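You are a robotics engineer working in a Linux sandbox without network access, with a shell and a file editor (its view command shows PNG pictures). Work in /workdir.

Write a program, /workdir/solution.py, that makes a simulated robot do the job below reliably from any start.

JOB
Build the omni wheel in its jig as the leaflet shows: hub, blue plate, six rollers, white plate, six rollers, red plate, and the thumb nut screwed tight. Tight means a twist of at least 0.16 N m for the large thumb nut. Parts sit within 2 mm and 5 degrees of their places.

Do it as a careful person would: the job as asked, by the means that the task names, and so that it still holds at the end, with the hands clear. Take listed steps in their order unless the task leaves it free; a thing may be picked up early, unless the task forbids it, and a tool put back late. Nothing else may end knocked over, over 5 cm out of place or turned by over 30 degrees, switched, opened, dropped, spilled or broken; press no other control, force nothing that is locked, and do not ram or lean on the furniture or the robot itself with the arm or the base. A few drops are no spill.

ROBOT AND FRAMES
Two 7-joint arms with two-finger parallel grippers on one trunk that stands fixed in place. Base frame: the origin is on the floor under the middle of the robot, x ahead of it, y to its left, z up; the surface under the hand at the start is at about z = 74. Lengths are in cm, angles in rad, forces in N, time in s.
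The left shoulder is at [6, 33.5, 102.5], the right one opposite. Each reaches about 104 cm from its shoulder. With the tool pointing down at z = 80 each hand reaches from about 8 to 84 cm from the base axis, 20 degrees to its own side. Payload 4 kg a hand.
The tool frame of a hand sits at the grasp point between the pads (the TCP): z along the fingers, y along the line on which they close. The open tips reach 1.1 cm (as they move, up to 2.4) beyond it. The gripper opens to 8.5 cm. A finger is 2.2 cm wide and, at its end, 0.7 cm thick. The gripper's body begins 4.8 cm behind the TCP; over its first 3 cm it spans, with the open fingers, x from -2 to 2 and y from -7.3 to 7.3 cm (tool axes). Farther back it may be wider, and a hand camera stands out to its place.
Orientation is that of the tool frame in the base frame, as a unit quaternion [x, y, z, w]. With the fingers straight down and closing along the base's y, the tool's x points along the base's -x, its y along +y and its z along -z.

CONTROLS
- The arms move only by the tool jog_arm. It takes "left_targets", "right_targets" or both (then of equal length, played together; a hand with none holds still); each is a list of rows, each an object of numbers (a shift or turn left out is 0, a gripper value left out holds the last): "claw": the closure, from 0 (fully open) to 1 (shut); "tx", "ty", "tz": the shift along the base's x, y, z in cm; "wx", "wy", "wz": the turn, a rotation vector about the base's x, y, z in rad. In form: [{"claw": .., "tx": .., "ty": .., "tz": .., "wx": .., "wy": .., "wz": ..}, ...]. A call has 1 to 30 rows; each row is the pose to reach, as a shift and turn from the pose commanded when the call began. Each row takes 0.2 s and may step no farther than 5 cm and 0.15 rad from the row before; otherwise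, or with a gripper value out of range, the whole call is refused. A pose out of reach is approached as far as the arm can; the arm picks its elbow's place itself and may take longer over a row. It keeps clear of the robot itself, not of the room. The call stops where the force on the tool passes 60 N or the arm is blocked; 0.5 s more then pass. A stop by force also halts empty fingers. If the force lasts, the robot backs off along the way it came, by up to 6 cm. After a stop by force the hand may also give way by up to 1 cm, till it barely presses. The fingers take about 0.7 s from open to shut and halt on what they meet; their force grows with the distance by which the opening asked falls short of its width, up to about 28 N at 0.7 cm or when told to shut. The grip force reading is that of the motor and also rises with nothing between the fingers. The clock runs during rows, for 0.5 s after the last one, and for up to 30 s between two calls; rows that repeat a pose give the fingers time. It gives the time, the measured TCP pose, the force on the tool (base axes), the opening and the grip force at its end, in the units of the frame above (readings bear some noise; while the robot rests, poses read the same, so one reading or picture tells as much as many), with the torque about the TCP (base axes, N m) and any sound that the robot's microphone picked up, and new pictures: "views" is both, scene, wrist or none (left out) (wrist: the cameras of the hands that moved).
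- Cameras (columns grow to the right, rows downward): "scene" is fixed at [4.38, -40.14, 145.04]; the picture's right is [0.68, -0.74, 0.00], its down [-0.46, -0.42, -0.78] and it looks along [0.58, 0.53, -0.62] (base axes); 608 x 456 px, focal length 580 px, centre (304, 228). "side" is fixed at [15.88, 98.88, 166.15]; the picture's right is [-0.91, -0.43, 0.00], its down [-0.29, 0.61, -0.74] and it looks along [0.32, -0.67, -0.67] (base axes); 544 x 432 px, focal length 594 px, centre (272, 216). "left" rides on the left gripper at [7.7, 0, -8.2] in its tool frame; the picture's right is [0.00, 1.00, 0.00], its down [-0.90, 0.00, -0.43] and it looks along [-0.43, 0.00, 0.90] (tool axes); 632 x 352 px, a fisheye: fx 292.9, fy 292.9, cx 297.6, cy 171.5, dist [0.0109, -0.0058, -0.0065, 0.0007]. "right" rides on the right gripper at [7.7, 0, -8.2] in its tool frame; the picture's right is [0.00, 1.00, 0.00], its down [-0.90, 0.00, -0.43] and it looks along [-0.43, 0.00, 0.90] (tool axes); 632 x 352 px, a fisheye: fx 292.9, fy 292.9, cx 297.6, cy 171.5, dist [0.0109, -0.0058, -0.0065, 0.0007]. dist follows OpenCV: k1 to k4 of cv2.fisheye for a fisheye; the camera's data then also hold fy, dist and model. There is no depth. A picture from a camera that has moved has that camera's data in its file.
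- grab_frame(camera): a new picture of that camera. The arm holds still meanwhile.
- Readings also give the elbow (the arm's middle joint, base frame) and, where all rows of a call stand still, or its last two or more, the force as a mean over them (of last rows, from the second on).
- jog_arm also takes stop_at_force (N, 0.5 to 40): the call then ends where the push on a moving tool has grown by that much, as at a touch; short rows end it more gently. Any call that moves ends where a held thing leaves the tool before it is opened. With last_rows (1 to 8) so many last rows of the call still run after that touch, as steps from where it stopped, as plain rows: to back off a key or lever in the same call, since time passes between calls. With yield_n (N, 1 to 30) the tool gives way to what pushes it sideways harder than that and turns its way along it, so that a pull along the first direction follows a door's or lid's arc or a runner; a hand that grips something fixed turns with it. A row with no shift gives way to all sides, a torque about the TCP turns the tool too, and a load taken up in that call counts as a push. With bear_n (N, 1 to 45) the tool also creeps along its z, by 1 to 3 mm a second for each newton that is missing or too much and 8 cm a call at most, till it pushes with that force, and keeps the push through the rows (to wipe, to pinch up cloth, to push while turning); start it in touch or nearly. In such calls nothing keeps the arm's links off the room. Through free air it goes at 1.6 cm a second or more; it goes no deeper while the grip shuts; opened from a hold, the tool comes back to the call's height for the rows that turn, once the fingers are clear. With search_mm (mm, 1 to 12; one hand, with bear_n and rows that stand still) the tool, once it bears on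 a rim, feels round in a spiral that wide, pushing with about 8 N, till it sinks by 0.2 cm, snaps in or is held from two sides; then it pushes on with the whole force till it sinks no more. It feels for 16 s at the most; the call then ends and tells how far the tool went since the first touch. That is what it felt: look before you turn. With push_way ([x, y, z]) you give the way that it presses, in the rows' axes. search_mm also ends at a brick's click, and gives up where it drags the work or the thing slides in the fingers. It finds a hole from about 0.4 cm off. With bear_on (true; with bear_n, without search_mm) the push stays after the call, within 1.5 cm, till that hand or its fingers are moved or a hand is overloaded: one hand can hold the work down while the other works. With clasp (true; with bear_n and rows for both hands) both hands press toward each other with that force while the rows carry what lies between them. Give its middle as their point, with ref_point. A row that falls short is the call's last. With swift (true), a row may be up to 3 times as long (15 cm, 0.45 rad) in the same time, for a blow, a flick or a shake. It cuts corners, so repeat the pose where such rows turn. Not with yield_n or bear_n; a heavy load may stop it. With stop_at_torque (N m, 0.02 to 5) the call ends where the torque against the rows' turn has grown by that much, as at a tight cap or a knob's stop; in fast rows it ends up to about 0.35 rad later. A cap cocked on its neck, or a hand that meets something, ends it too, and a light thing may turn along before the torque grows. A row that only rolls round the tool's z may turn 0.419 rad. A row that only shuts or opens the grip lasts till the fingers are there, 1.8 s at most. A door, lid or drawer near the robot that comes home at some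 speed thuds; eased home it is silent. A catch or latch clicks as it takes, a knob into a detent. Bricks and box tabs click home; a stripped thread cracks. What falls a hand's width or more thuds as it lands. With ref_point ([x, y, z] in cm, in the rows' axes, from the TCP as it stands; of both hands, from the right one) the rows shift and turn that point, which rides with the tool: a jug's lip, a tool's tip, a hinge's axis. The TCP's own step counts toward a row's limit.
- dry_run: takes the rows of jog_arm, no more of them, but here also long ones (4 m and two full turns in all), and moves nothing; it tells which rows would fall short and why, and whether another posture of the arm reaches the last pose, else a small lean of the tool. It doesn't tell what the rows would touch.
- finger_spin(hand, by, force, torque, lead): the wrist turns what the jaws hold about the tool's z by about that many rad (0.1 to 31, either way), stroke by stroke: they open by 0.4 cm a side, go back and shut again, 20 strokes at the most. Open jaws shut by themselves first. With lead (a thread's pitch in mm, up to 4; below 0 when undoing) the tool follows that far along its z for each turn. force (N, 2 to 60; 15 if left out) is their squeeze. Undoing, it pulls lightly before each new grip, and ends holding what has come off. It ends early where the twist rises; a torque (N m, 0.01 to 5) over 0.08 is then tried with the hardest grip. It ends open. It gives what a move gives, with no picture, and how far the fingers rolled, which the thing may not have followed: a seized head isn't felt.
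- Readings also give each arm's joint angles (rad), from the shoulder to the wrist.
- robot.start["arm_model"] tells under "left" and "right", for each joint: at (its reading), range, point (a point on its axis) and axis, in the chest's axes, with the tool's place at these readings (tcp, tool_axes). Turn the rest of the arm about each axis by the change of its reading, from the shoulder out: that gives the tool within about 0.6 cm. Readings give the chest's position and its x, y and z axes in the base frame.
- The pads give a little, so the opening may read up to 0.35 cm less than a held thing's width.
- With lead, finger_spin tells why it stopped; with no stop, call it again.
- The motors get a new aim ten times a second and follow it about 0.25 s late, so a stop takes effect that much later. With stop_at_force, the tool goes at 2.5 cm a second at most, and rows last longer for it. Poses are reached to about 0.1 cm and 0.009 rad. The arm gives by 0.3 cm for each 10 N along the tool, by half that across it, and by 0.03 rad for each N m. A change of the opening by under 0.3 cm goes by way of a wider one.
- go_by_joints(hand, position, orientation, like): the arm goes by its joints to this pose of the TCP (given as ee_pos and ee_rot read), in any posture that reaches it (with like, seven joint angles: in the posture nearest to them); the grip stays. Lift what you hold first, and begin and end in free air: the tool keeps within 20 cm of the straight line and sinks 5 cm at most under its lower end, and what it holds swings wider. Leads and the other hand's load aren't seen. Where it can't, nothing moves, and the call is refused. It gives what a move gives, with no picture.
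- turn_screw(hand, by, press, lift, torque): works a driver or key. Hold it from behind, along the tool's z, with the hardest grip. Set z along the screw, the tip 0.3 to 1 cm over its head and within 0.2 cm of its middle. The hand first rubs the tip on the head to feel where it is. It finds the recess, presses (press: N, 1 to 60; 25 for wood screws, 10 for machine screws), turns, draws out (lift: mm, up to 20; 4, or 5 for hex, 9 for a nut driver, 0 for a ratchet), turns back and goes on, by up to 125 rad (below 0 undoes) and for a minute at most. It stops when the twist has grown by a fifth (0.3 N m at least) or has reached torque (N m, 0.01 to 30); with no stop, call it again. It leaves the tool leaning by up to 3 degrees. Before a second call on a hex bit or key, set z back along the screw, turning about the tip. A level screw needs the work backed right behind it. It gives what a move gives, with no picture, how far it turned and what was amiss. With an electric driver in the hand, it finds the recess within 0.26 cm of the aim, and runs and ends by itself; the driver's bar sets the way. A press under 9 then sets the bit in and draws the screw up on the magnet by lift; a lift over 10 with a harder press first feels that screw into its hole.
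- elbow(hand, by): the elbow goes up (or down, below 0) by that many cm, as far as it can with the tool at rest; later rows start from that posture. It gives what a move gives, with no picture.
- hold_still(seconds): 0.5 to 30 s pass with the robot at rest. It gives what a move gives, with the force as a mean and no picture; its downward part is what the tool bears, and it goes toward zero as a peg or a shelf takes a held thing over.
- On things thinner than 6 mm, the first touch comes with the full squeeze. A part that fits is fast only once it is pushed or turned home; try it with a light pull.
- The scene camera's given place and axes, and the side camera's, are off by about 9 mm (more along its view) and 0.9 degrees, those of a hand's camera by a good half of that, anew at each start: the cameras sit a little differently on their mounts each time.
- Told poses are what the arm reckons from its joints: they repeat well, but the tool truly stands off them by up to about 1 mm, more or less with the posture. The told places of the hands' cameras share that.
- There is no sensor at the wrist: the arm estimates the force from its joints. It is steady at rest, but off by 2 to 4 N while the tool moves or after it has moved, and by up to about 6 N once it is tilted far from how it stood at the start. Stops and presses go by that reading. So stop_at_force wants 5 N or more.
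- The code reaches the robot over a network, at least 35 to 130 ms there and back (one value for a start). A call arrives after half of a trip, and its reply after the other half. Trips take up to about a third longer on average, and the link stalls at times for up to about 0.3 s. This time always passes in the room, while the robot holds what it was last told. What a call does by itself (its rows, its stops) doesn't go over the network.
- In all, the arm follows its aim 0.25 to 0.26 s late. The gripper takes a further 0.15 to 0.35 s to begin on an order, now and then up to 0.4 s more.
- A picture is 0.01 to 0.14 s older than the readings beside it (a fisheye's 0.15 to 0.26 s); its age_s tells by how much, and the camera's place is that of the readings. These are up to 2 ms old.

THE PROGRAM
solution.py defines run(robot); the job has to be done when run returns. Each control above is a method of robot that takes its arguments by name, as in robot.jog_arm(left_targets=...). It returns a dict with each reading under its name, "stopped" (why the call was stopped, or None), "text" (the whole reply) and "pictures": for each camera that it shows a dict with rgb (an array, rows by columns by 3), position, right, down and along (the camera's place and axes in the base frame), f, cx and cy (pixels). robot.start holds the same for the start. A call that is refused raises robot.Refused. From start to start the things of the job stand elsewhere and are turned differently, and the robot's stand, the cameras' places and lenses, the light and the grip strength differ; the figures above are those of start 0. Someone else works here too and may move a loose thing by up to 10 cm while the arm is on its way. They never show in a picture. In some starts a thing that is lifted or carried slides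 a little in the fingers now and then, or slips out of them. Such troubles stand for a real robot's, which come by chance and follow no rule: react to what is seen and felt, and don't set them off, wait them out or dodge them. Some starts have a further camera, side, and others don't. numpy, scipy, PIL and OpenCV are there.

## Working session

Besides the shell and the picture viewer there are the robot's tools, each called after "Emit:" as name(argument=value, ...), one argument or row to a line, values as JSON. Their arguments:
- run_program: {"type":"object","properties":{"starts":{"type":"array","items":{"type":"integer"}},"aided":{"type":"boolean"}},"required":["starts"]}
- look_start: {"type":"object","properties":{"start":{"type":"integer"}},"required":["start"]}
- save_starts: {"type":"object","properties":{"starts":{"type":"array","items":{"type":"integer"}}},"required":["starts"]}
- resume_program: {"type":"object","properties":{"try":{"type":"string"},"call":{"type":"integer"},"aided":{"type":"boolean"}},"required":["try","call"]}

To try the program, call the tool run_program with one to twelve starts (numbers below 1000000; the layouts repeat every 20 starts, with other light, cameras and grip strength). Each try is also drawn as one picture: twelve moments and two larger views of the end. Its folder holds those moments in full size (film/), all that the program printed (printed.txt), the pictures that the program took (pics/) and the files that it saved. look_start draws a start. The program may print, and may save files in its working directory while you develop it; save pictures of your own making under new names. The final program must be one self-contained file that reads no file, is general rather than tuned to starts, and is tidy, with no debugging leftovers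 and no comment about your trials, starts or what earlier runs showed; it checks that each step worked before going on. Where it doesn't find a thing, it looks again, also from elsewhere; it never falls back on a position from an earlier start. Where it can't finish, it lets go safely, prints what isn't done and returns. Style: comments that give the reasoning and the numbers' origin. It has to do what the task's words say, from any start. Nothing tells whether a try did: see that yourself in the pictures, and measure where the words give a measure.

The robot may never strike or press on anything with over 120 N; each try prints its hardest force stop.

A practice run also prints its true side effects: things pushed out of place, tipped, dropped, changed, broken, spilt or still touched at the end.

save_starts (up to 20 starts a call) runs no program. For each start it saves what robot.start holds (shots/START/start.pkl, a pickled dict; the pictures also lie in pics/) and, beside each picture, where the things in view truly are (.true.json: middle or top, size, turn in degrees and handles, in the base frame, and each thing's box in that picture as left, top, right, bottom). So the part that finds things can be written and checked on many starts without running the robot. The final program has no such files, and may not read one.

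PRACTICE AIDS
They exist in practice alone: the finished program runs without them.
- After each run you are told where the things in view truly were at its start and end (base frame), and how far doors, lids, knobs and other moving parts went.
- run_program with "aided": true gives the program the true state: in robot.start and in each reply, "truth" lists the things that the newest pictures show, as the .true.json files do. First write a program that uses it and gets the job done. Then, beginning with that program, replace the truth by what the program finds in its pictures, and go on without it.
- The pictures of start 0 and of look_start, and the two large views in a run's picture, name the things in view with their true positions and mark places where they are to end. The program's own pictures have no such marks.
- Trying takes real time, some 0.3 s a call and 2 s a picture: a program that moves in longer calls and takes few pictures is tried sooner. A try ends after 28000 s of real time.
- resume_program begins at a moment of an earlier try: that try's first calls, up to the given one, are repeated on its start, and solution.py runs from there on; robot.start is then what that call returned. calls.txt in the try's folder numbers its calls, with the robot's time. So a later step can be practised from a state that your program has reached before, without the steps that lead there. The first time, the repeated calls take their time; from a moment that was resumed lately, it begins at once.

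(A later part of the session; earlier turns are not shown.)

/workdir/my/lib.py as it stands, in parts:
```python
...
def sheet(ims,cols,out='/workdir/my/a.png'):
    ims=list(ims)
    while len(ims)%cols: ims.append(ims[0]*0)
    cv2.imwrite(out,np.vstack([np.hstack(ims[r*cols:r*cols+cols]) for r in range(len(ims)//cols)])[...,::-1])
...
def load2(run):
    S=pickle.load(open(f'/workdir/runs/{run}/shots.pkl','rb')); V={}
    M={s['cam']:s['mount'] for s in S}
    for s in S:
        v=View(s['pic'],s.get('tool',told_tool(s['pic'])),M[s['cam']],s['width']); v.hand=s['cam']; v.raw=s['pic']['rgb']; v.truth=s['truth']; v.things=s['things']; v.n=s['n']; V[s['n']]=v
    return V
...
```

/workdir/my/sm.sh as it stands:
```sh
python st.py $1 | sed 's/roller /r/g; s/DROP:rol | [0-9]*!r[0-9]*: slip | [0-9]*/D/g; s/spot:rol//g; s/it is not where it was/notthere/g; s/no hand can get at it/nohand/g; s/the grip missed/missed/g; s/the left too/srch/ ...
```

Emit:
run_program(
  starts=[113,16,105,107,109,114,117,118],
  aided=true,
)

```text
start 113: the program ran to its end; ended at 796 s after 362 calls; force stops 0; side effects: none; picture: runs/026_start113/film.png
truly, at the start (base frame, cm): hex hub middle [59.8, 5.9, 77.6], turned -173.0 degrees; lower plate middle [57.2, 21.9, 76.5], turned -88.0 degrees; roller middle [63.7, -28.2, 76.2], turned 160.0 degrees; roller middle [59.4, -26.6, 76.2], turned 160.0 degrees; roller middle [55.1, -25.0, 76.2], turned 160.0 degrees; roller middle [50.8, -23.4, 76.2], turned 160.0 degrees; roller middle [65.8, -22.6, 76.2], turned 160.0 degrees; roller middle [61.5, -21.0, 76.2], turned 160.0 degrees; middle plate middle [56.8, 35.5, 77.2], turned -88.0 degrees; roller middle [57.1, -19.4, 76.2], turned 160.0 degrees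; roller middle [52.8, -17.8, 76.2], turned 160.0 degrees; roller middle [67.9, -16.9, 76.2], turned 160.0 degrees; roller middle [63.5, -15.3, 76.2], turned 160.0 degrees; roller middle [59.2, -13.7, 76.2], turned 160.0 degrees; roller middle [54.9, -12.1, 76.2], turned 160.0 degrees; upper plate middle [70.2, 22.3, 76.4], turned -88.0 degrees
truly, at the end (base frame, cm): hex hub middle [59.5, 0.0, 77.7], turned -150.0 degrees; lower plate middle [59.5, 0.0, 76.3], turned -90.0 degrees; roller middle [55.1, -2.6, 76.5], turned -150.0 degrees; roller middle [64.0, 2.6, 76.5], turned -150.0 degrees; roller middle [64.0, -2.6, 76.5], turned 150.0 degrees; roller middle [55.1, 2.6, 76.5], turned 150.0 degrees; roller middle [59.5, 5.2, 76.5], turned -90.0 degrees; roller middle [59.5, -5.2, 76.5], turned 89.0 degrees; middle plate middle [59.5, 0.0, 78.0], turned 90.0 degrees; roller middle [54.4, 0.0, 78.9], turned -180.0 degrees; roller middle [64.6, 0.0, 78.9], turned -180.0 degrees; roller middle [62.1, -4.5, 78.9], turned 120.0 degrees; roller middle [57.0, 4.4, 78.9], turned 120.0 degrees; roller middle [62.1, 4.4, 78.9], turned 60.0 degrees; roller middle [56.9, -4.5, 78.9], turned 60.0 degrees; upper plate middle [59.5, 0.0, 79.6], turned -90.0 degrees

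start 16: the program ran to its end; ended at 867 s after 393 calls; force stops 0; side effects: none; picture: runs/026_start16/film.png
truly, at the start (base frame, cm): hex hub middle [49.4, 4.6, 77.2], turned -81.0 degrees; lower plate middle [58.1, 24.7, 76.5], turned -93.0 degrees; roller middle [59.1, -22.6, 76.2], turned 170.0 degrees; roller middle [54.6, -21.8, 76.2], turned 170.0 degrees; roller middle [50.1, -21.0, 76.2], turned 170.0 degrees; roller middle [45.6, -20.1, 76.2], turned 170.0 degrees; roller middle [60.2, -16.7, 76.2], turned 170.0 degrees; roller middle [55.7, -15.9, 76.2], turned 170.0 degrees; middle plate middle [58.8, 38.3, 77.2], turned -93.0 degrees; roller middle [51.2, -15.1, 76.2], turned 170.0 degrees; roller middle [46.7, -14.2, 76.2], turned 170.0 degrees; roller middle [61.3, -10.8, 76.2], turned 170.0 degrees; roller middle [56.8, -10.0, 76.2], turned 170.0 degrees; roller middle [52.3, -9.2, 76.2], turned 170.0 degrees; roller middle [47.8, -8.3, 76.2], turned 170.0 degrees; upper plate middle [71.1, 24.0, 76.4], turned -93.0 degrees
truly, at the end (base frame, cm): hex hub middle [59.5, 5.0, 77.7], turned -90.0 degrees; lower plate middle [59.5, 5.0, 76.3], turned -90.0 degrees; roller middle [55.1, 2.5, 76.5], turned -150.0 degrees; roller middle [64.0, 7.7, 76.5], turned -150.0 degrees; roller middle [64.0, 2.5, 76.5], turned 150.0 degrees; roller middle [55.1, 7.6, 76.5], turned 150.0 degrees; roller middle [59.5, 10.2, 76.5], turned -90.0 degrees; roller middle [59.5, -0.1, 76.5], turned -90.0 degrees; middle plate middle [59.5, 5.0, 78.0], turned -90.0 degrees; roller middle [64.7, 5.0, 78.9], turned -180.0 degrees; roller middle [54.4, 5.0, 78.9], turned -180.0 degrees; roller middle [62.1, 0.6, 78.9], turned 120.0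 degrees; roller middle [62.1, 9.5, 78.9], turned -120.0 degrees; roller middle [56.9, 9.5, 78.9], turned 120.0 degrees; roller middle [57.0, 0.6, 78.9], turned -120.0 degrees; upper plate middle [59.5, 5.0, 79.6], turned -90.0 degrees

start 105: the program ran to its end; ended at 733 s after 337 calls; force stops 0; side effects: none; picture: runs/026_start105/film.png
truly, at the start (base frame, cm): hex hub middle [70.0, 8.6, 77.2], turned 63.0 degrees; lower plate middle [49.8, 29.4, 76.5], turned -92.0 degrees; roller middle [61.2, -18.0, 76.2], turned -168.0 degrees; roller middle [56.7, -19.0, 76.2], turned -168.0 degrees; roller middle [52.2, -19.9, 76.2], turned -168.0 degrees; roller middle [47.7, -20.9, 76.2], turned -168.0 degrees; roller middle [59.9, -12.1, 76.2], turned -168.0 degrees; roller middle [55.4, -13.1, 76.2], turned -168.0 degrees; middle plate middle [50.1, 43.0, 77.2], turned -92.0 degrees; roller middle [50.9, -14.1, 76.2], turned -168.0 degrees; roller middle [46.4, -15.1, 76.2], turned -168.0 degrees; roller middle [58.6, -6.3, 76.2], turned -168.0 degrees; roller middle [54.1, -7.2, 76.2], turned -168.0 degrees; roller middle [49.6, -8.2, 76.2], turned -168.0 degrees; roller middle [45.1, -9.2, 76.2], turned -168.0 degrees; upper plate middle [62.8, 29.0, 76.4], turned -92.0 degrees
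truly, at the end (base frame, cm): hex hub middle [59.5, 10.0, 77.7], turned 90.0 degrees; lower plate middle [59.5, 10.0, 76.3], turned -90.0 degrees; roller middle [55.0, 7.5, 76.5], turned 30.0 degrees; roller middle [59.5, 4.9, 76.5], turned -91.0 degrees; roller middle [64.0, 7.4, 76.5], turned 150.0 degrees; roller middle [55.1, 12.6, 76.5], turned 150.0 degrees; roller middle [64.0, 12.6, 76.5], turned 30.0 degrees; roller middle [59.6, 15.1, 76.5], turned -90.0 degrees; middle plate middle [59.5, 10.0, 78.0], turned -150.0 degrees; roller middle [54.4, 10.0, 78.9], turned 180.0 degrees; roller middle [56.9, 5.6, 78.9], turned 60.0 degrees; roller middle [62.0, 5.6, 78.9], turned -60.0 degrees; roller middle [56.9, 14.5, 78.9], turned 120.0 degrees; roller middle [62.1, 14.5, 78.9], turned -121.0 degrees; roller middle [64.7, 10.0, 78.9], turned 179.0 degrees; upper plate middle [59.5, 10.0, 79.6], turned -90.0 degrees

start 107: the program ran to its end; ended at 716 s after 328 calls; force stops 0; side effects: none; picture: runs/026_start107/film.png
truly, at the start (base frame, cm): hex hub middle [73.3, 46.8, 77.2], turned -26.0 degrees; lower plate middle [48.7, 25.1, 76.5], turned -73.0 degrees; roller middle [53.9, -23.2, 76.2], turned 156.0 degrees; roller middle [49.7, -21.4, 76.2], turned 156.0 degrees; roller middle [45.5, -19.5, 76.2], turned 156.0 degrees; roller middle [41.3, -17.6, 76.2], turned 156.0 degrees; roller middle [56.3, -17.7, 76.2], turned 156.0 degrees; roller middle [52.1, -15.9, 76.2], turned 156.0 degrees; middle plate middle [44.8, 38.2, 77.2], turned -73.0 degrees; roller middle [47.9, -14.0, 76.2], turned 156.0 degrees; roller middle [43.7, -12.2, 76.2], turned 156.0 degrees; roller middle [58.8, -12.3, 76.2], turned 156.0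 degrees; roller middle [54.6, -10.4, 76.2], turned 156.0 degrees; roller middle [50.4, -8.5, 76.2], turned 156.0 degrees; roller middle [46.1, -6.7, 76.2], turned 156.0 degrees; upper plate middle [61.2, 28.9, 76.4], turned -73.0 degrees
truly, at the end (base frame, cm): hex hub middle [59.5, 5.0, 77.7], turned -90.0 degrees; lower plate middle [59.5, 5.0, 76.3], turned -90.0 degrees; roller middle [64.0, 2.5, 76.5], turned 150.0 degrees; roller middle [55.1, 2.5, 76.5], turned -150.0 degrees; roller middle [55.0, 7.6, 76.5], turned 150.0 degrees; roller middle [63.9, 7.6, 76.5], turned 30.0 degrees; roller middle [59.6, -0.1, 76.5], turned -90.0 degrees; roller middle [59.5, 10.2, 76.5], turned -90.0 degrees; middle plate middle [59.5, 5.0, 78.0], turned -90.0 degrees; roller middle [54.4, 5.1, 78.9], turned 0.0 degrees; roller middle [62.1, 0.6, 78.9], turned 119.0 degrees; roller middle [64.7, 5.0, 78.9], turned 180.0 degrees; roller middle [57.0, 9.5, 78.9], turned 120.0 degrees; roller middle [62.1, 9.5, 78.9], turned 60.0 degrees; roller middle [56.9, 0.5, 78.9], turned 60.0 degrees; upper plate middle [59.5, 5.0, 79.6], turned -90.0 degrees

start 109: the program ran to its end; ended at 794 s after 369 calls; force stops 0; side effects: none; picture: runs/026_start109/film.png
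truly, at the start (base frame, cm): hex hub middle [69.9, 7.8, 77.2], turned 58.0 degrees; lower plate middle [52.2, 22.7, 76.5], turned -91.0 degrees; roller middle [63.2, -21.6, 76.2], turned -167.0 degrees; roller middle [58.7, -22.7, 76.2], turned -167.0 degrees; roller middle [54.3, -23.7, 76.2], turned -167.0 degrees; roller middle [49.8, -24.7, 76.2], turned -167.0 degrees; roller middle [61.9, -15.8, 76.2], turned -167.0 degrees; roller middle [57.4, -16.8, 76.2], turned -167.0 degrees; middle plate middle [52.4, 36.3, 77.2], turned -91.0 degrees; roller middle [52.9, -17.8, 76.2], turned -167.0 degrees; roller middle [48.4, -18.9, 76.2], turned -167.0 degrees; roller middle [60.5, -9.9, 76.2], turned -167.0 degrees; roller middle [56.1, -11.0, 76.2], turned -167.0 degrees; roller middle [51.6, -12.0, 76.2], turned -167.0 degrees; roller middle [47.1, -13.0, 76.2], turned -167.0 degrees; upper plate middle [65.2, 22.6, 76.4], turned -91.0 degrees
truly, at the end (base frame, cm): hex hub middle [59.5, 5.0, 77.7], turned 30.0 degrees; lower plate middle [59.5, 5.0, 76.3], turned -90.0 degrees; roller middle [64.0, 7.6, 76.5], turned -151.0 degrees; roller middle [55.0, 2.5, 76.5], turned -150.0 degrees; roller middle [59.6, 10.2, 76.5], turned -90.0 degrees; roller middle [59.4, -0.1, 76.5], turned -91.0 degrees; roller middle [63.9, 2.5, 76.5], turned -30.0 degrees; roller middle [55.0, 7.7, 76.5], turned 150.0 degrees; middle plate middle [59.5, 5.0, 78.0], turned -150.0 degrees; roller middle [62.1, 9.5, 78.9], turned -120.0 degrees; roller middle [64.7, 5.0, 78.9], turned 180.0 degrees; roller middle [54.3, 5.1, 78.9], turned 180.0 degrees; roller middle [56.9, 0.6, 78.9], turned -121.0 degrees; roller middle [62.0, 0.5, 78.9], turned 119.0 degrees; roller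 middle [57.0, 9.5, 78.9], turned 120.0 degrees; upper plate middle [59.5, 5.0, 79.6], turned -90.0 degrees

start 114: the program ran to its end; ended at 788 s after 368 calls; force stops 0; side effects: none; picture: runs/026_start114/film.png
truly, at the start (base frame, cm): hex hub middle [72.0, 1.0, 77.2], turned 28.0 degrees; lower plate middle [55.1, 19.1, 76.5], turned -87.0 degrees; roller middle [57.3, -28.1, 76.2], turned 169.0 degrees; roller middle [52.7, -27.2, 76.2], turned 169.0 degrees; roller middle [48.2, -26.4, 76.2], turned 169.0 degrees; roller middle [43.7, -25.6, 76.2], turned 169.0 degrees; roller middle [58.4, -22.2, 76.2], turned 169.0 degrees; roller middle [53.8, -21.3, 76.2], turned 169.0 degrees; middle plate middle [54.4, 32.7, 77.2], turned -87.0 degrees; roller middle [49.3, -20.5, 76.2], turned 169.0 degrees; roller middle [44.8, -19.7, 76.2], turned 169.0 degrees; roller middle [59.5, -16.3, 76.2], turned 169.0 degrees; roller middle [54.9, -15.4, 76.2], turned 169.0 degrees; roller middle [50.4, -14.6, 76.2], turned 169.0 degrees; roller middle [45.9, -13.8, 76.2], turned 169.0 degrees; upper plate middle [68.1, 19.8, 76.4], turned -87.0 degrees
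truly, at the end (base frame, cm): hex hub middle [59.5, 0.0, 77.7], turned 30.0 degrees; lower plate middle [59.5, 0.0, 76.3], turned -90.0 degrees; roller middle [55.1, -2.6, 76.5], turned -150.0 degrees; roller middle [63.9, 2.6, 76.5], turned -150.0 degrees; roller middle [64.0, -2.5, 76.5], turned 150.0 degrees; roller middle [55.0, 2.5, 76.5], turned 150.0 degrees; roller middle [59.5, 5.1, 76.5], turned -89.0 degrees; roller middle [59.5, -5.1, 76.5], turned -90.0 degrees; middle plate middle [59.5, 0.0, 78.0], turned -30.0 degrees; roller middle [64.7, 0.0, 78.9], turned -180.0 degrees; roller middle [54.4, 0.0, 78.9], turned -180.0 degrees; roller middle [62.1, 4.4, 78.9], turned 60.0 degrees; roller middle [62.1, -4.4, 78.9], turned 120.0 degrees; roller middle [57.0, 4.4, 78.9], turned 120.0 degrees; roller middle [57.0, -4.5, 78.9], turned 60.0 degrees; upper plate middle [59.5, 0.0, 79.6], turned -90.0 degrees

start 117: the program ran to its end; ended at 809 s after 384 calls; force stops 0; side effects: none; picture: runs/026_start117/film.png
truly, at the start (base frame, cm): hex hub middle [49.8, -1.5, 77.2], turned 100.0 degrees; lower plate middle [57.6, 21.9, 76.5], turned -88.0 degrees; roller middle [62.9, -33.6, 76.2], turned 144.0 degrees; roller middle [59.1, -30.9, 76.2], turned 144.0 degrees; roller middle [55.4, -28.2, 76.2], turned 144.0 degrees; roller middle [51.7, -25.5, 76.2], turned 144.0 degrees; roller middle [66.4, -28.8, 76.2], turned 144.0 degrees; roller middle [62.7, -26.1, 76.2], turned 144.0 degrees; middle plate middle [57.2, 35.5, 77.2], turned -88.0 degrees; roller middle [59.0, -23.4, 76.2], turned 144.0 degrees; roller middle [55.3, -20.6, 76.2], turned 144.0 degrees; roller middle [69.9, -23.9, 76.2], turned 144.0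 degrees; roller middle [66.2, -21.2, 76.2], turned 144.0 degrees; roller middle [62.5, -18.5, 76.2], turned 144.0 degrees; roller middle [58.8, -15.8, 76.2], turned 144.0 degrees; upper plate middle [70.6, 22.4, 76.4], turned -88.0 degrees
truly, at the end (base frame, cm): hex hub middle [59.5, 0.0, 77.7], turned 90.0 degrees; lower plate middle [59.5, 0.0, 76.3], turned -90.0 degrees; roller middle [63.9, -2.5, 76.5], turned 150.0 degrees; roller middle [55.1, 2.6, 76.5], turned -31.0 degrees; roller middle [55.0, -2.5, 76.5], turned -150.0 degrees; roller middle [64.0, 2.6, 76.5], turned -150.0 degrees; roller middle [59.5, -5.2, 76.5], turned 90.0 degrees; roller middle [59.5, 5.1, 76.5], turned 90.0 degrees; middle plate middle [59.5, 0.0, 78.0], turned -90.0 degrees; roller middle [54.4, 0.0, 78.9], turned 180.0 degrees; roller middle [64.6, 0.0, 78.9], turned 180.0 degrees; roller middle [62.0, -4.4, 78.9], turned 120.0 degrees; roller middle [57.0, 4.5, 78.9], turned 119.0 degrees; roller middle [62.1, 4.4, 78.9], turned 60.0 degrees; roller middle [56.9, -4.4, 78.9], turned -120.0 degrees; upper plate middle [59.5, 0.0, 79.6], turned -90.0 degrees

start 118: the program ran to its end; ended at 824 s after 383 calls; force stops 0; side effects: none; picture: runs/026_start118/film.png
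truly, at the start (base frame, cm): hex hub middle [58.9, 6.6, 77.6], turned -142.0 degrees; lower plate middle [53.2, 20.6, 76.5], turned -65.0 degrees; roller middle [62.9, -31.3, 76.2], turned 166.0 degrees; roller middle [58.4, -30.1, 76.2], turned 166.0 degrees; roller middle [53.9, -29.0, 76.2], turned 166.0 degrees; roller middle [49.5, -27.9, 76.2], turned 166.0 degrees; roller middle [64.3, -25.4, 76.2], turned 166.0 degrees; roller middle [59.9, -24.3, 76.2], turned 166.0 degrees; middle plate middle [47.4, 32.9, 77.2], turned -65.0 degrees; roller middle [55.4, -23.2, 76.2], turned 166.0 degrees; roller middle [51.0, -22.0, 76.2], turned 166.0 degrees; roller middle [65.8, -19.6, 76.2], turned 166.0 degrees; roller middle [61.4, -18.5, 76.2], turned 166.0 degrees; roller middle [56.9, -17.4, 76.2], turned 166.0 degrees; roller middle [52.4, -16.2, 76.2], turned 166.0 degrees; upper plate middle [65.0, 26.2, 76.4], turned -65.0 degrees
truly, at the end (base frame, cm): hex hub middle [59.5, 0.0, 77.7], turned -150.0 degrees; lower plate middle [59.5, 0.0, 76.3], turned -91.0 degrees; roller middle [55.1, -2.5, 76.5], turned -151.0 degrees; roller middle [64.0, 2.6, 76.5], turned -151.0 degrees; roller middle [64.0, -2.6, 76.5], turned 149.0 degrees; roller middle [55.1, 2.7, 76.5], turned 149.0 degrees; roller middle [59.6, 5.2, 76.5], turned -91.0 degrees; roller middle [59.5, -5.1, 76.5], turned -91.0 degrees; middle plate middle [59.5, 0.0, 78.0], turned -91.0 degrees; roller middle [64.6, 0.0, 78.9], turned 179.0 degrees; roller middle [54.4, 0.1, 78.9], turned 179.0 degrees; roller middle [62.2, 4.5, 78.9], turned -121.0 degrees; roller middle [56.9, -4.4, 78.9], turned -121.0 degrees; roller middle [62.0, -4.5, 78.9], turned 119.0 degrees; roller middle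 [57.0, 4.5, 78.9], turned 119.0 degrees; upper plate middle [59.5, 0.0, 79.6], turned -91.0 degrees
```

```bash
cd /workdir/my; sh sm.sh 024; echo; sh sm.sh 021
```

```text
105: 25held:hub0.53 76!blue plate: missed 82spot:blu+0.88 OK
107: OK
109: 28>hub:srch OK
113: 34>hub:srch 36>hub:srch 38>hub:srch 75!blue plate: missed 81spot:blu+0.89 120>blu:srch 254!white plate: missed 260spot:whi+0.89 361ref:rol0.55 463!tightening: the nut does not show on the stud 469spot:thu+0.86 OK
114: 25held:hub0.49 31>hub:srch OK
117: 25held:hub0.54 OK
base blu 0.43/0.51/0.85; base hub 0.89/0.97/1.00; base red 0.22/0.27/0.43; base rol 0.86/0.95/0.99; base thu 0.91/0.93/0.96; base whi 0.16/0.24/0.31; check blu 0.88/0.96/0.97; check hub 0.73/0.78/0.85; check red 0.90/0.92/0.95; check rol 0.66/0.83/0.98; check thu 0.86/0.93/0.96; check tig 0.80/0.85/0.94; check whi 0.89/0.97/0.98; held blu 0.93/0.94/0.97; held hub 0.49/0.55/0.70; held red 0.93/0.94/0.97; held rol 0.69/0.83/0.97; held thu 0.68/0.79/0.82; held whi 0.94/0.95/0.97; ins blu 0.00/0.40/1.90; ins hub 0.10/1.00/3.60; ins red 0.00/0.45/2.00; ins rol 7.40/8.70/10.40; ins thu -1.80/-1.30/-0.50; ins whi 0.10/0.45/2.20; refine blu 0.97/0.98/0.99; refine hub 0.76/0.80/0.82; refine red 0.96/0.98/0.99; refine rol 0.55/0.76/0.95; refine thu 0.80/0.88/0.98; refine whi 0.98/0.99/0.99
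```

```bash
cd /workdir/my; sh sm.sh 026; grep -h -B7 -A3 '!! .*: ' ../runs/026_*/log.txt | cut -c1-170 | head -70
```

```text
16: 25held:hub0.47 32>hub:srch 34>hub:srch 36>hub:srch 258ref:rol0.55 269ins-rol 312!thumb nut: missed 318spot:thu+0.95 OK
105: OK
107: 37>hub:srch OK
109: 30>hub:srch 166>whi:stopped in r 166!white plate: slip 172spot:whi+0.97 306>red:stopped in r OK
113: 25held:hub0.54 56>blu:srch 170>whi:srch 285>red:srch 289!red plate: unseated 295spot:red+0.92 OK
114: 25held:hub0.48 36>hub:srch 121!r4: unseated 127+0.86 160!r6: unseated 166+0.84 OK
117: 25held:hub0.49 33>hub:srch 102!r2: unseated 108+0.79 127ref:rol0.53 237ref:rol0.53 OK
118: 47>blu:stopped in r 47!blue plate: slip 53spot:blu+0.96 330>thu:stopped in r 330!thumb nut: slip 336spot:thu+0.93 OK
base blu 0.28/0.62/0.91; base hub 0.84/0.93/0.98; base red 0.17/0.25/0.47; base rol 0.85/0.95/0.99; base thu 0.91/0.92/0.93; base whi 0.19/0.24/0.39; check blu 0.92/0.95/0.97; check hub 0.71/0.77/0.79; check red 0.88/0.92/0.95; check rol 0.62/0.83/0.95; check thu 0.85/0.92/0.96; check tig 0.78/0.85/0.95; check whi 0.93/0.97/0.98; held blu 0.66/0.94/0.96; held hub 0.47/0.55/0.72; held red 0.91/0.94/0.96; held rol 0.71/0.86/0.97; held thu 0.76/0.81/0.86; held whi 0.92/0.95/0.97; ins blu 0.00/0.35/1.80; ins hub 0.90/1.95/3.00; ins red 0.20/0.40/1.70; ins rol 1.60/8.60/11.00; ins thu -1.80/-1.40/-0.70; ins whi -0.10/0.70/1.60; refine blu 0.96/0.98/0.98; refine hub 0.77/0.80/0.83; refine red 0.94/0.98/0.99; refine rol 0.53/0.75/0.92; refine thu 0.56/0.88/0.98; refine whi 0.97/0.99/1.00
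[155] == ['white plate'] 287s
[160] refine white plate 0.99 (52.40,36.29,78.43) y59.4 t0.1 err(-0,-0,0) tt0
[160] grip left lean0 roll0.5 hold(-0.00,-0.00,0.57)
[162] settle (0.1,-0.0,0.2)a(0.0,0.0,0.0)
[165] width 5.48
[165] == ['white plate'] 306s
[166]    > jog_arm stopped in row 12 (left hand): the held thing left the tool
[166] !! white plate: it slipped out of the fingers
[166] == ['white plate'] 310s
[172] spot_fallen white plate True 0.97 (54.80,26.31,78.37) y58.9 t9.9 err(0,0,-0) tt10
[172] check white plate False 0.97 (160.3,147.4,-8.5)mm(-5.9,7.9,-0.5) err(47,-211,8) tt10 twist-0.2
--
[278] width 5.52
[278] == ['red plate'] 491s
[280] held 0.95 (-0.0,-0.0,-0.0) (0.0,-0.0,0.1) err(1,1,1) tt0 base 0.25
[283] settle (-0.5,-0.6,-0.0)a(0.0,0.0,0.0) (0.3,0.4,-0.0)a(0.3,0.4,0.0) (0.1,0.3,-0.0)a(0.2,0.2,0.0)
[284]    > jog_arm stopped in row 10 (left hand): FORCE
[285]    > jog_arm the left tool went since the first touch: [0.06, 0.19, 0.05]
[286] insert True (0.1,0.6,1.7) lean0
[289] !! red plate: it does not show in its seat
[289] == ['red plate'] 525s
[295] spot_fallen red plate True 0.92 (60.25,0.71,81.57) y-59.1 t15.2 err(1,0,0) tt15
[295] check red plate False 0.92 (-2.8,8.2,15.5)mm(-15.1,-1.8,1.1) err(-4,-5,-15) tt15 twist-0.4
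--
[110] grip right lean0 roll2.0 hold(-0.00,0.00,1.86)
[112] width 2.11
[112] == ['roller 4'] 214s
[114] held 0.79 (-0.3,-0.1,-0.3) (0.0,-0.1,-0.5) err(0,0,0) tt90 base 0.88
[117] settle (0.3,0.0,0.1)a(0.0,0.0,0.0) (0.4,0.0,0.3)a(-0.2,-0.0,-0.1) (0.3,0.0,0.2)a(-0.4,-0.0,-0.2)
[118] insert True (-0.3,-0.4,8.5) lean0
[121] check roller 4 False 0.67 (-0.6,0.4,4.3)mm(-0.1,14.8,-0.8) err(-0,1,1) tt90 twist0.2
[121] !! roller 4: it does not show in its seat
[121] == ['roller 4'] 227s
[127] spot_fallen roller 4 True 0.86 (55.03,2.70,76.41) y-120.7 t28.0 err(0,1,-1) tt90
[127] check roller 4 True 0.86 (-0.2,0.4,-1.6)mm(-28.0,0.5,-0.7) err(-0,1,1) tt90 twist0.2
--
[143] grip right lean0 roll2.0 hold(-0.00,0.00,1.86)
[145] width 2.11
[145] == ['roller 6'] 282s
[147] held 0.71 (-4.2,0.1,-1.2) (-0.0,-0.6,0.1) err(1,1,0) tt90 base 0.92
[156] settle (0.3,-0.8,-0.3)a(0.0,0.0,0.0) (-0.7,-0.2,-0.4)a(-0.2,0.5,0.2) (-0.2,0.2,-0.7)a(0.3,0.6,0.5) (0.1,0.4,1.0)a(0.4,0.5,0.9) (-0.0,0.5,-0.3)a(0.4,0.3,0.3) (-0.0,0
[157] insert True (-0.6,0.1,10.3) lean1
[160] check roller 6 False 0.72 (0.9,0.1,5.2)mm(-0.1,14.7,-0.8) err(-1,1,-5) tt106 twist0.9
[160] !! roller 6: it does not show in its seat
[160] == ['roller 6'] 300s
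[166] spot_fallen roller 6 True 0.84 (59.61,-4.99,77.02) y1.7 t54.6 err(0,1,-1) tt106
[166] check roller 6 False 0.84 (1.4,0.4,4.3)mm(-52.7,14.6,8.3) err(-1,1,-5) tt106 twist0.9
--
[86] grip right lean0 roll2.3 hold(-0.00,0.00,1.86)
[88] width 2.12
[88] == ['roller 2'] 159s
[91] held 0.85 (-3.0,0.1,-0.9) (-0.0,-0.4,0.1) err(-0,-1,-0) tt90 base 0.93
[98] settle (0.1,0.3,-0.1)a(0.0,0.0,0.0) (0.1,0.3,0.1)a(-0.0,-0.2,0.0) (0.5,-0.7,-0.1)a(-0.1,-0.4,-0.0) (-0.8,0.4,0.2)a(-0.4,0.0,-0.0) (0.6,-0.7,0.1)a(0.1,-0.2,-0.1) (0.3
[99] insert True (-0.2,0.3,9.5) lean0
[102] check roller 2 False 0.89 (0.6,0.1,5.6)mm(0.0,-14.9,-0.3) err(1,0,-6) tt73 twist0.6
[102] !! roller 2: it does not show in its seat
[102] == ['roller 2'] 177s
[108] spot_fallen roller 2 True 0.79 (55.08,2.49,77.22) y-118.2 t108.1 err(1,-0,1) tt73
[108] check roller 2 False 0.79 (0.3,0.4,6.9)mm(108.3,-10.9,17.9) err(1,0,-6) tt73 twist0.6
--
[36] == ['blue plate'] 74s
[40] refine blue plate 0.96 (53.18,20.62,77.02) y55.2 t0.1 err(-0,0,0) tt0
[40] grip left lean0 roll0.7 hold(-0.00,-0.00,1.07)
[43] settle (-0.2,-0.2,-0.2)a(0.0,0.0,0.0) (-0.1,-0.2,-0.0)a(0.1,0.1,0.1)
[46] width 5.47
[46] == ['blue plate'] 90s
[47]    > jog_arm stopped in row 8 (left hand): the held thing left the tool
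[47] !! blue plate: it slipped out of the fingers
[47] == ['blue plate'] 92s
[53] spot_fallen blue plate True 0.96 (53.50,20.15,77.28) y55.3 t8.2 err(-0,0,1) tt8
```

```bash
cd /workdir/my; grep -h -B5 -A12 'thumb nut: the grip' ../runs/026_start16/log.txt | cut -c1-170; grep -h -B4 -A8 'insert False' ../runs/026_start16/log.txt | cut -c1-150; python - <<'E'
from lib import *
A=load2('026_start16'); B=load2('026_start113')
ns=[n for n in A if 303<n<323]; ims=[np.array(A[n].raw)[20:340,140:460] for n in ns[:2]+ns[-2:]]+[np.array(B[n].raw)[20:340,140:460] for n in [n for n in B if n>=280][:4]]
sheet(ims,4)
E
```

```text
[303] check red plate True 0.88 (0.1,-0.3,1.3)mm(-0.3,0.0,0.1) err(1,0,-1) tt0 twist0.4
[303] == ['thumb nut'] 541s
[308] refine thumb nut 0.56 (73.18,-1.10,75.17) y-0.0 t0.8 
[308] grip right lean6 roll0.5 hold(-0.04,0.00,1.39)
[310] width 0.00
[312] !! thumb nut: the grip missed
[312] == ['thumb nut'] 562s
[318] spot_fallen thumb nut True 0.95 (78.25,-1.53,75.04) y76.2 t0.4 
[318] check thumb nut False 0.95 (-66.8,-186.7,-71.6)mm(-0.2,-0.3,-14.2)  twist0.5
[318] == ['thumb nut'] 575s
[322] refine thumb nut 0.92 (78.18,-1.56,75.11) y76.2 t3.0 
[328] refine thumb nut 0.91 (78.27,-1.61,75.13) y76.2 t1.9 
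[332] refine thumb nut 0.94 (78.27,-1.62,75.12) y76.2 t3.4 
[338] refine thumb nut 0.91 (78.33,-1.53,75.05) y76.2 t0.8 
[338] grip right lean17 roll0.2 hold(-0.13,0.00,1.66)
[340] width 3.12
[340] == ['thumb nut'] 622s
[343]    > jog_arm stopped in row 12 (right hand): FORCE
[260] == ['roller 12'] 480s
[262] held 0.86 (0.2,0.1,0.7) (-0.0,0.2,-0.2) err(-1,-0,-0) tt89 base 0.96
[268] settle (0.2,0.4,0.1)a(0.0,0.0,0.0) (0.2,0.4,0.2)a(-0.1,-0.3,-0.1) (0.8,-0.4,0.2)a(-0.2,-0.5,-0.2) (-0.6,-0.1,0.2)a(-0.6,-0.3,-0.3) (-0.4,-0.1,-0
[269]    > jog_arm stopped in row 8 (right hand): FORCE
[269] insert False (0.9,-0.2,11.0) lean0
[271] held 0.91 (-0.3,-0.1,0.5) (0.0,0.2,0.3) err(-1,0,0) tt89 base 0.95
[274] settle (-0.1,0.3,-0.3)a(0.0,0.0,0.0) (0.6,-0.4,-0.2)a(0.0,-0.2,0.2) (-0.1,0.2,-0.5)a(-0.4,0.1,0.3)
[275] insert True (-0.4,-0.0,6.7) lean0
[278] check roller 12 True 0.80 (0.0,-0.2,-0.0)mm(-0.0,-0.1,-0.2) err(-2,-0,-0) tt90 twist0.4
[278] == ['red plate'] 503s
[283] refine red plate 0.97 (71.03,23.94,76.89) y56.8 t0.4 err(-1,-1,0) tt0
[283] grip left lean0 roll0.6 hold(-0.00,-0.00,1.17)
[288] settle (0.5,-0.5,0.1)a(0.0,0.0,0.0) (0.5,-0.5,0.3)a(-0.3,0.3,-0.0) (0.1,0.4,0.2)a(-0.5,0.6,-0.2) (0.2,0.2,0.3)a(-0.6,0.3,-0.3)
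```

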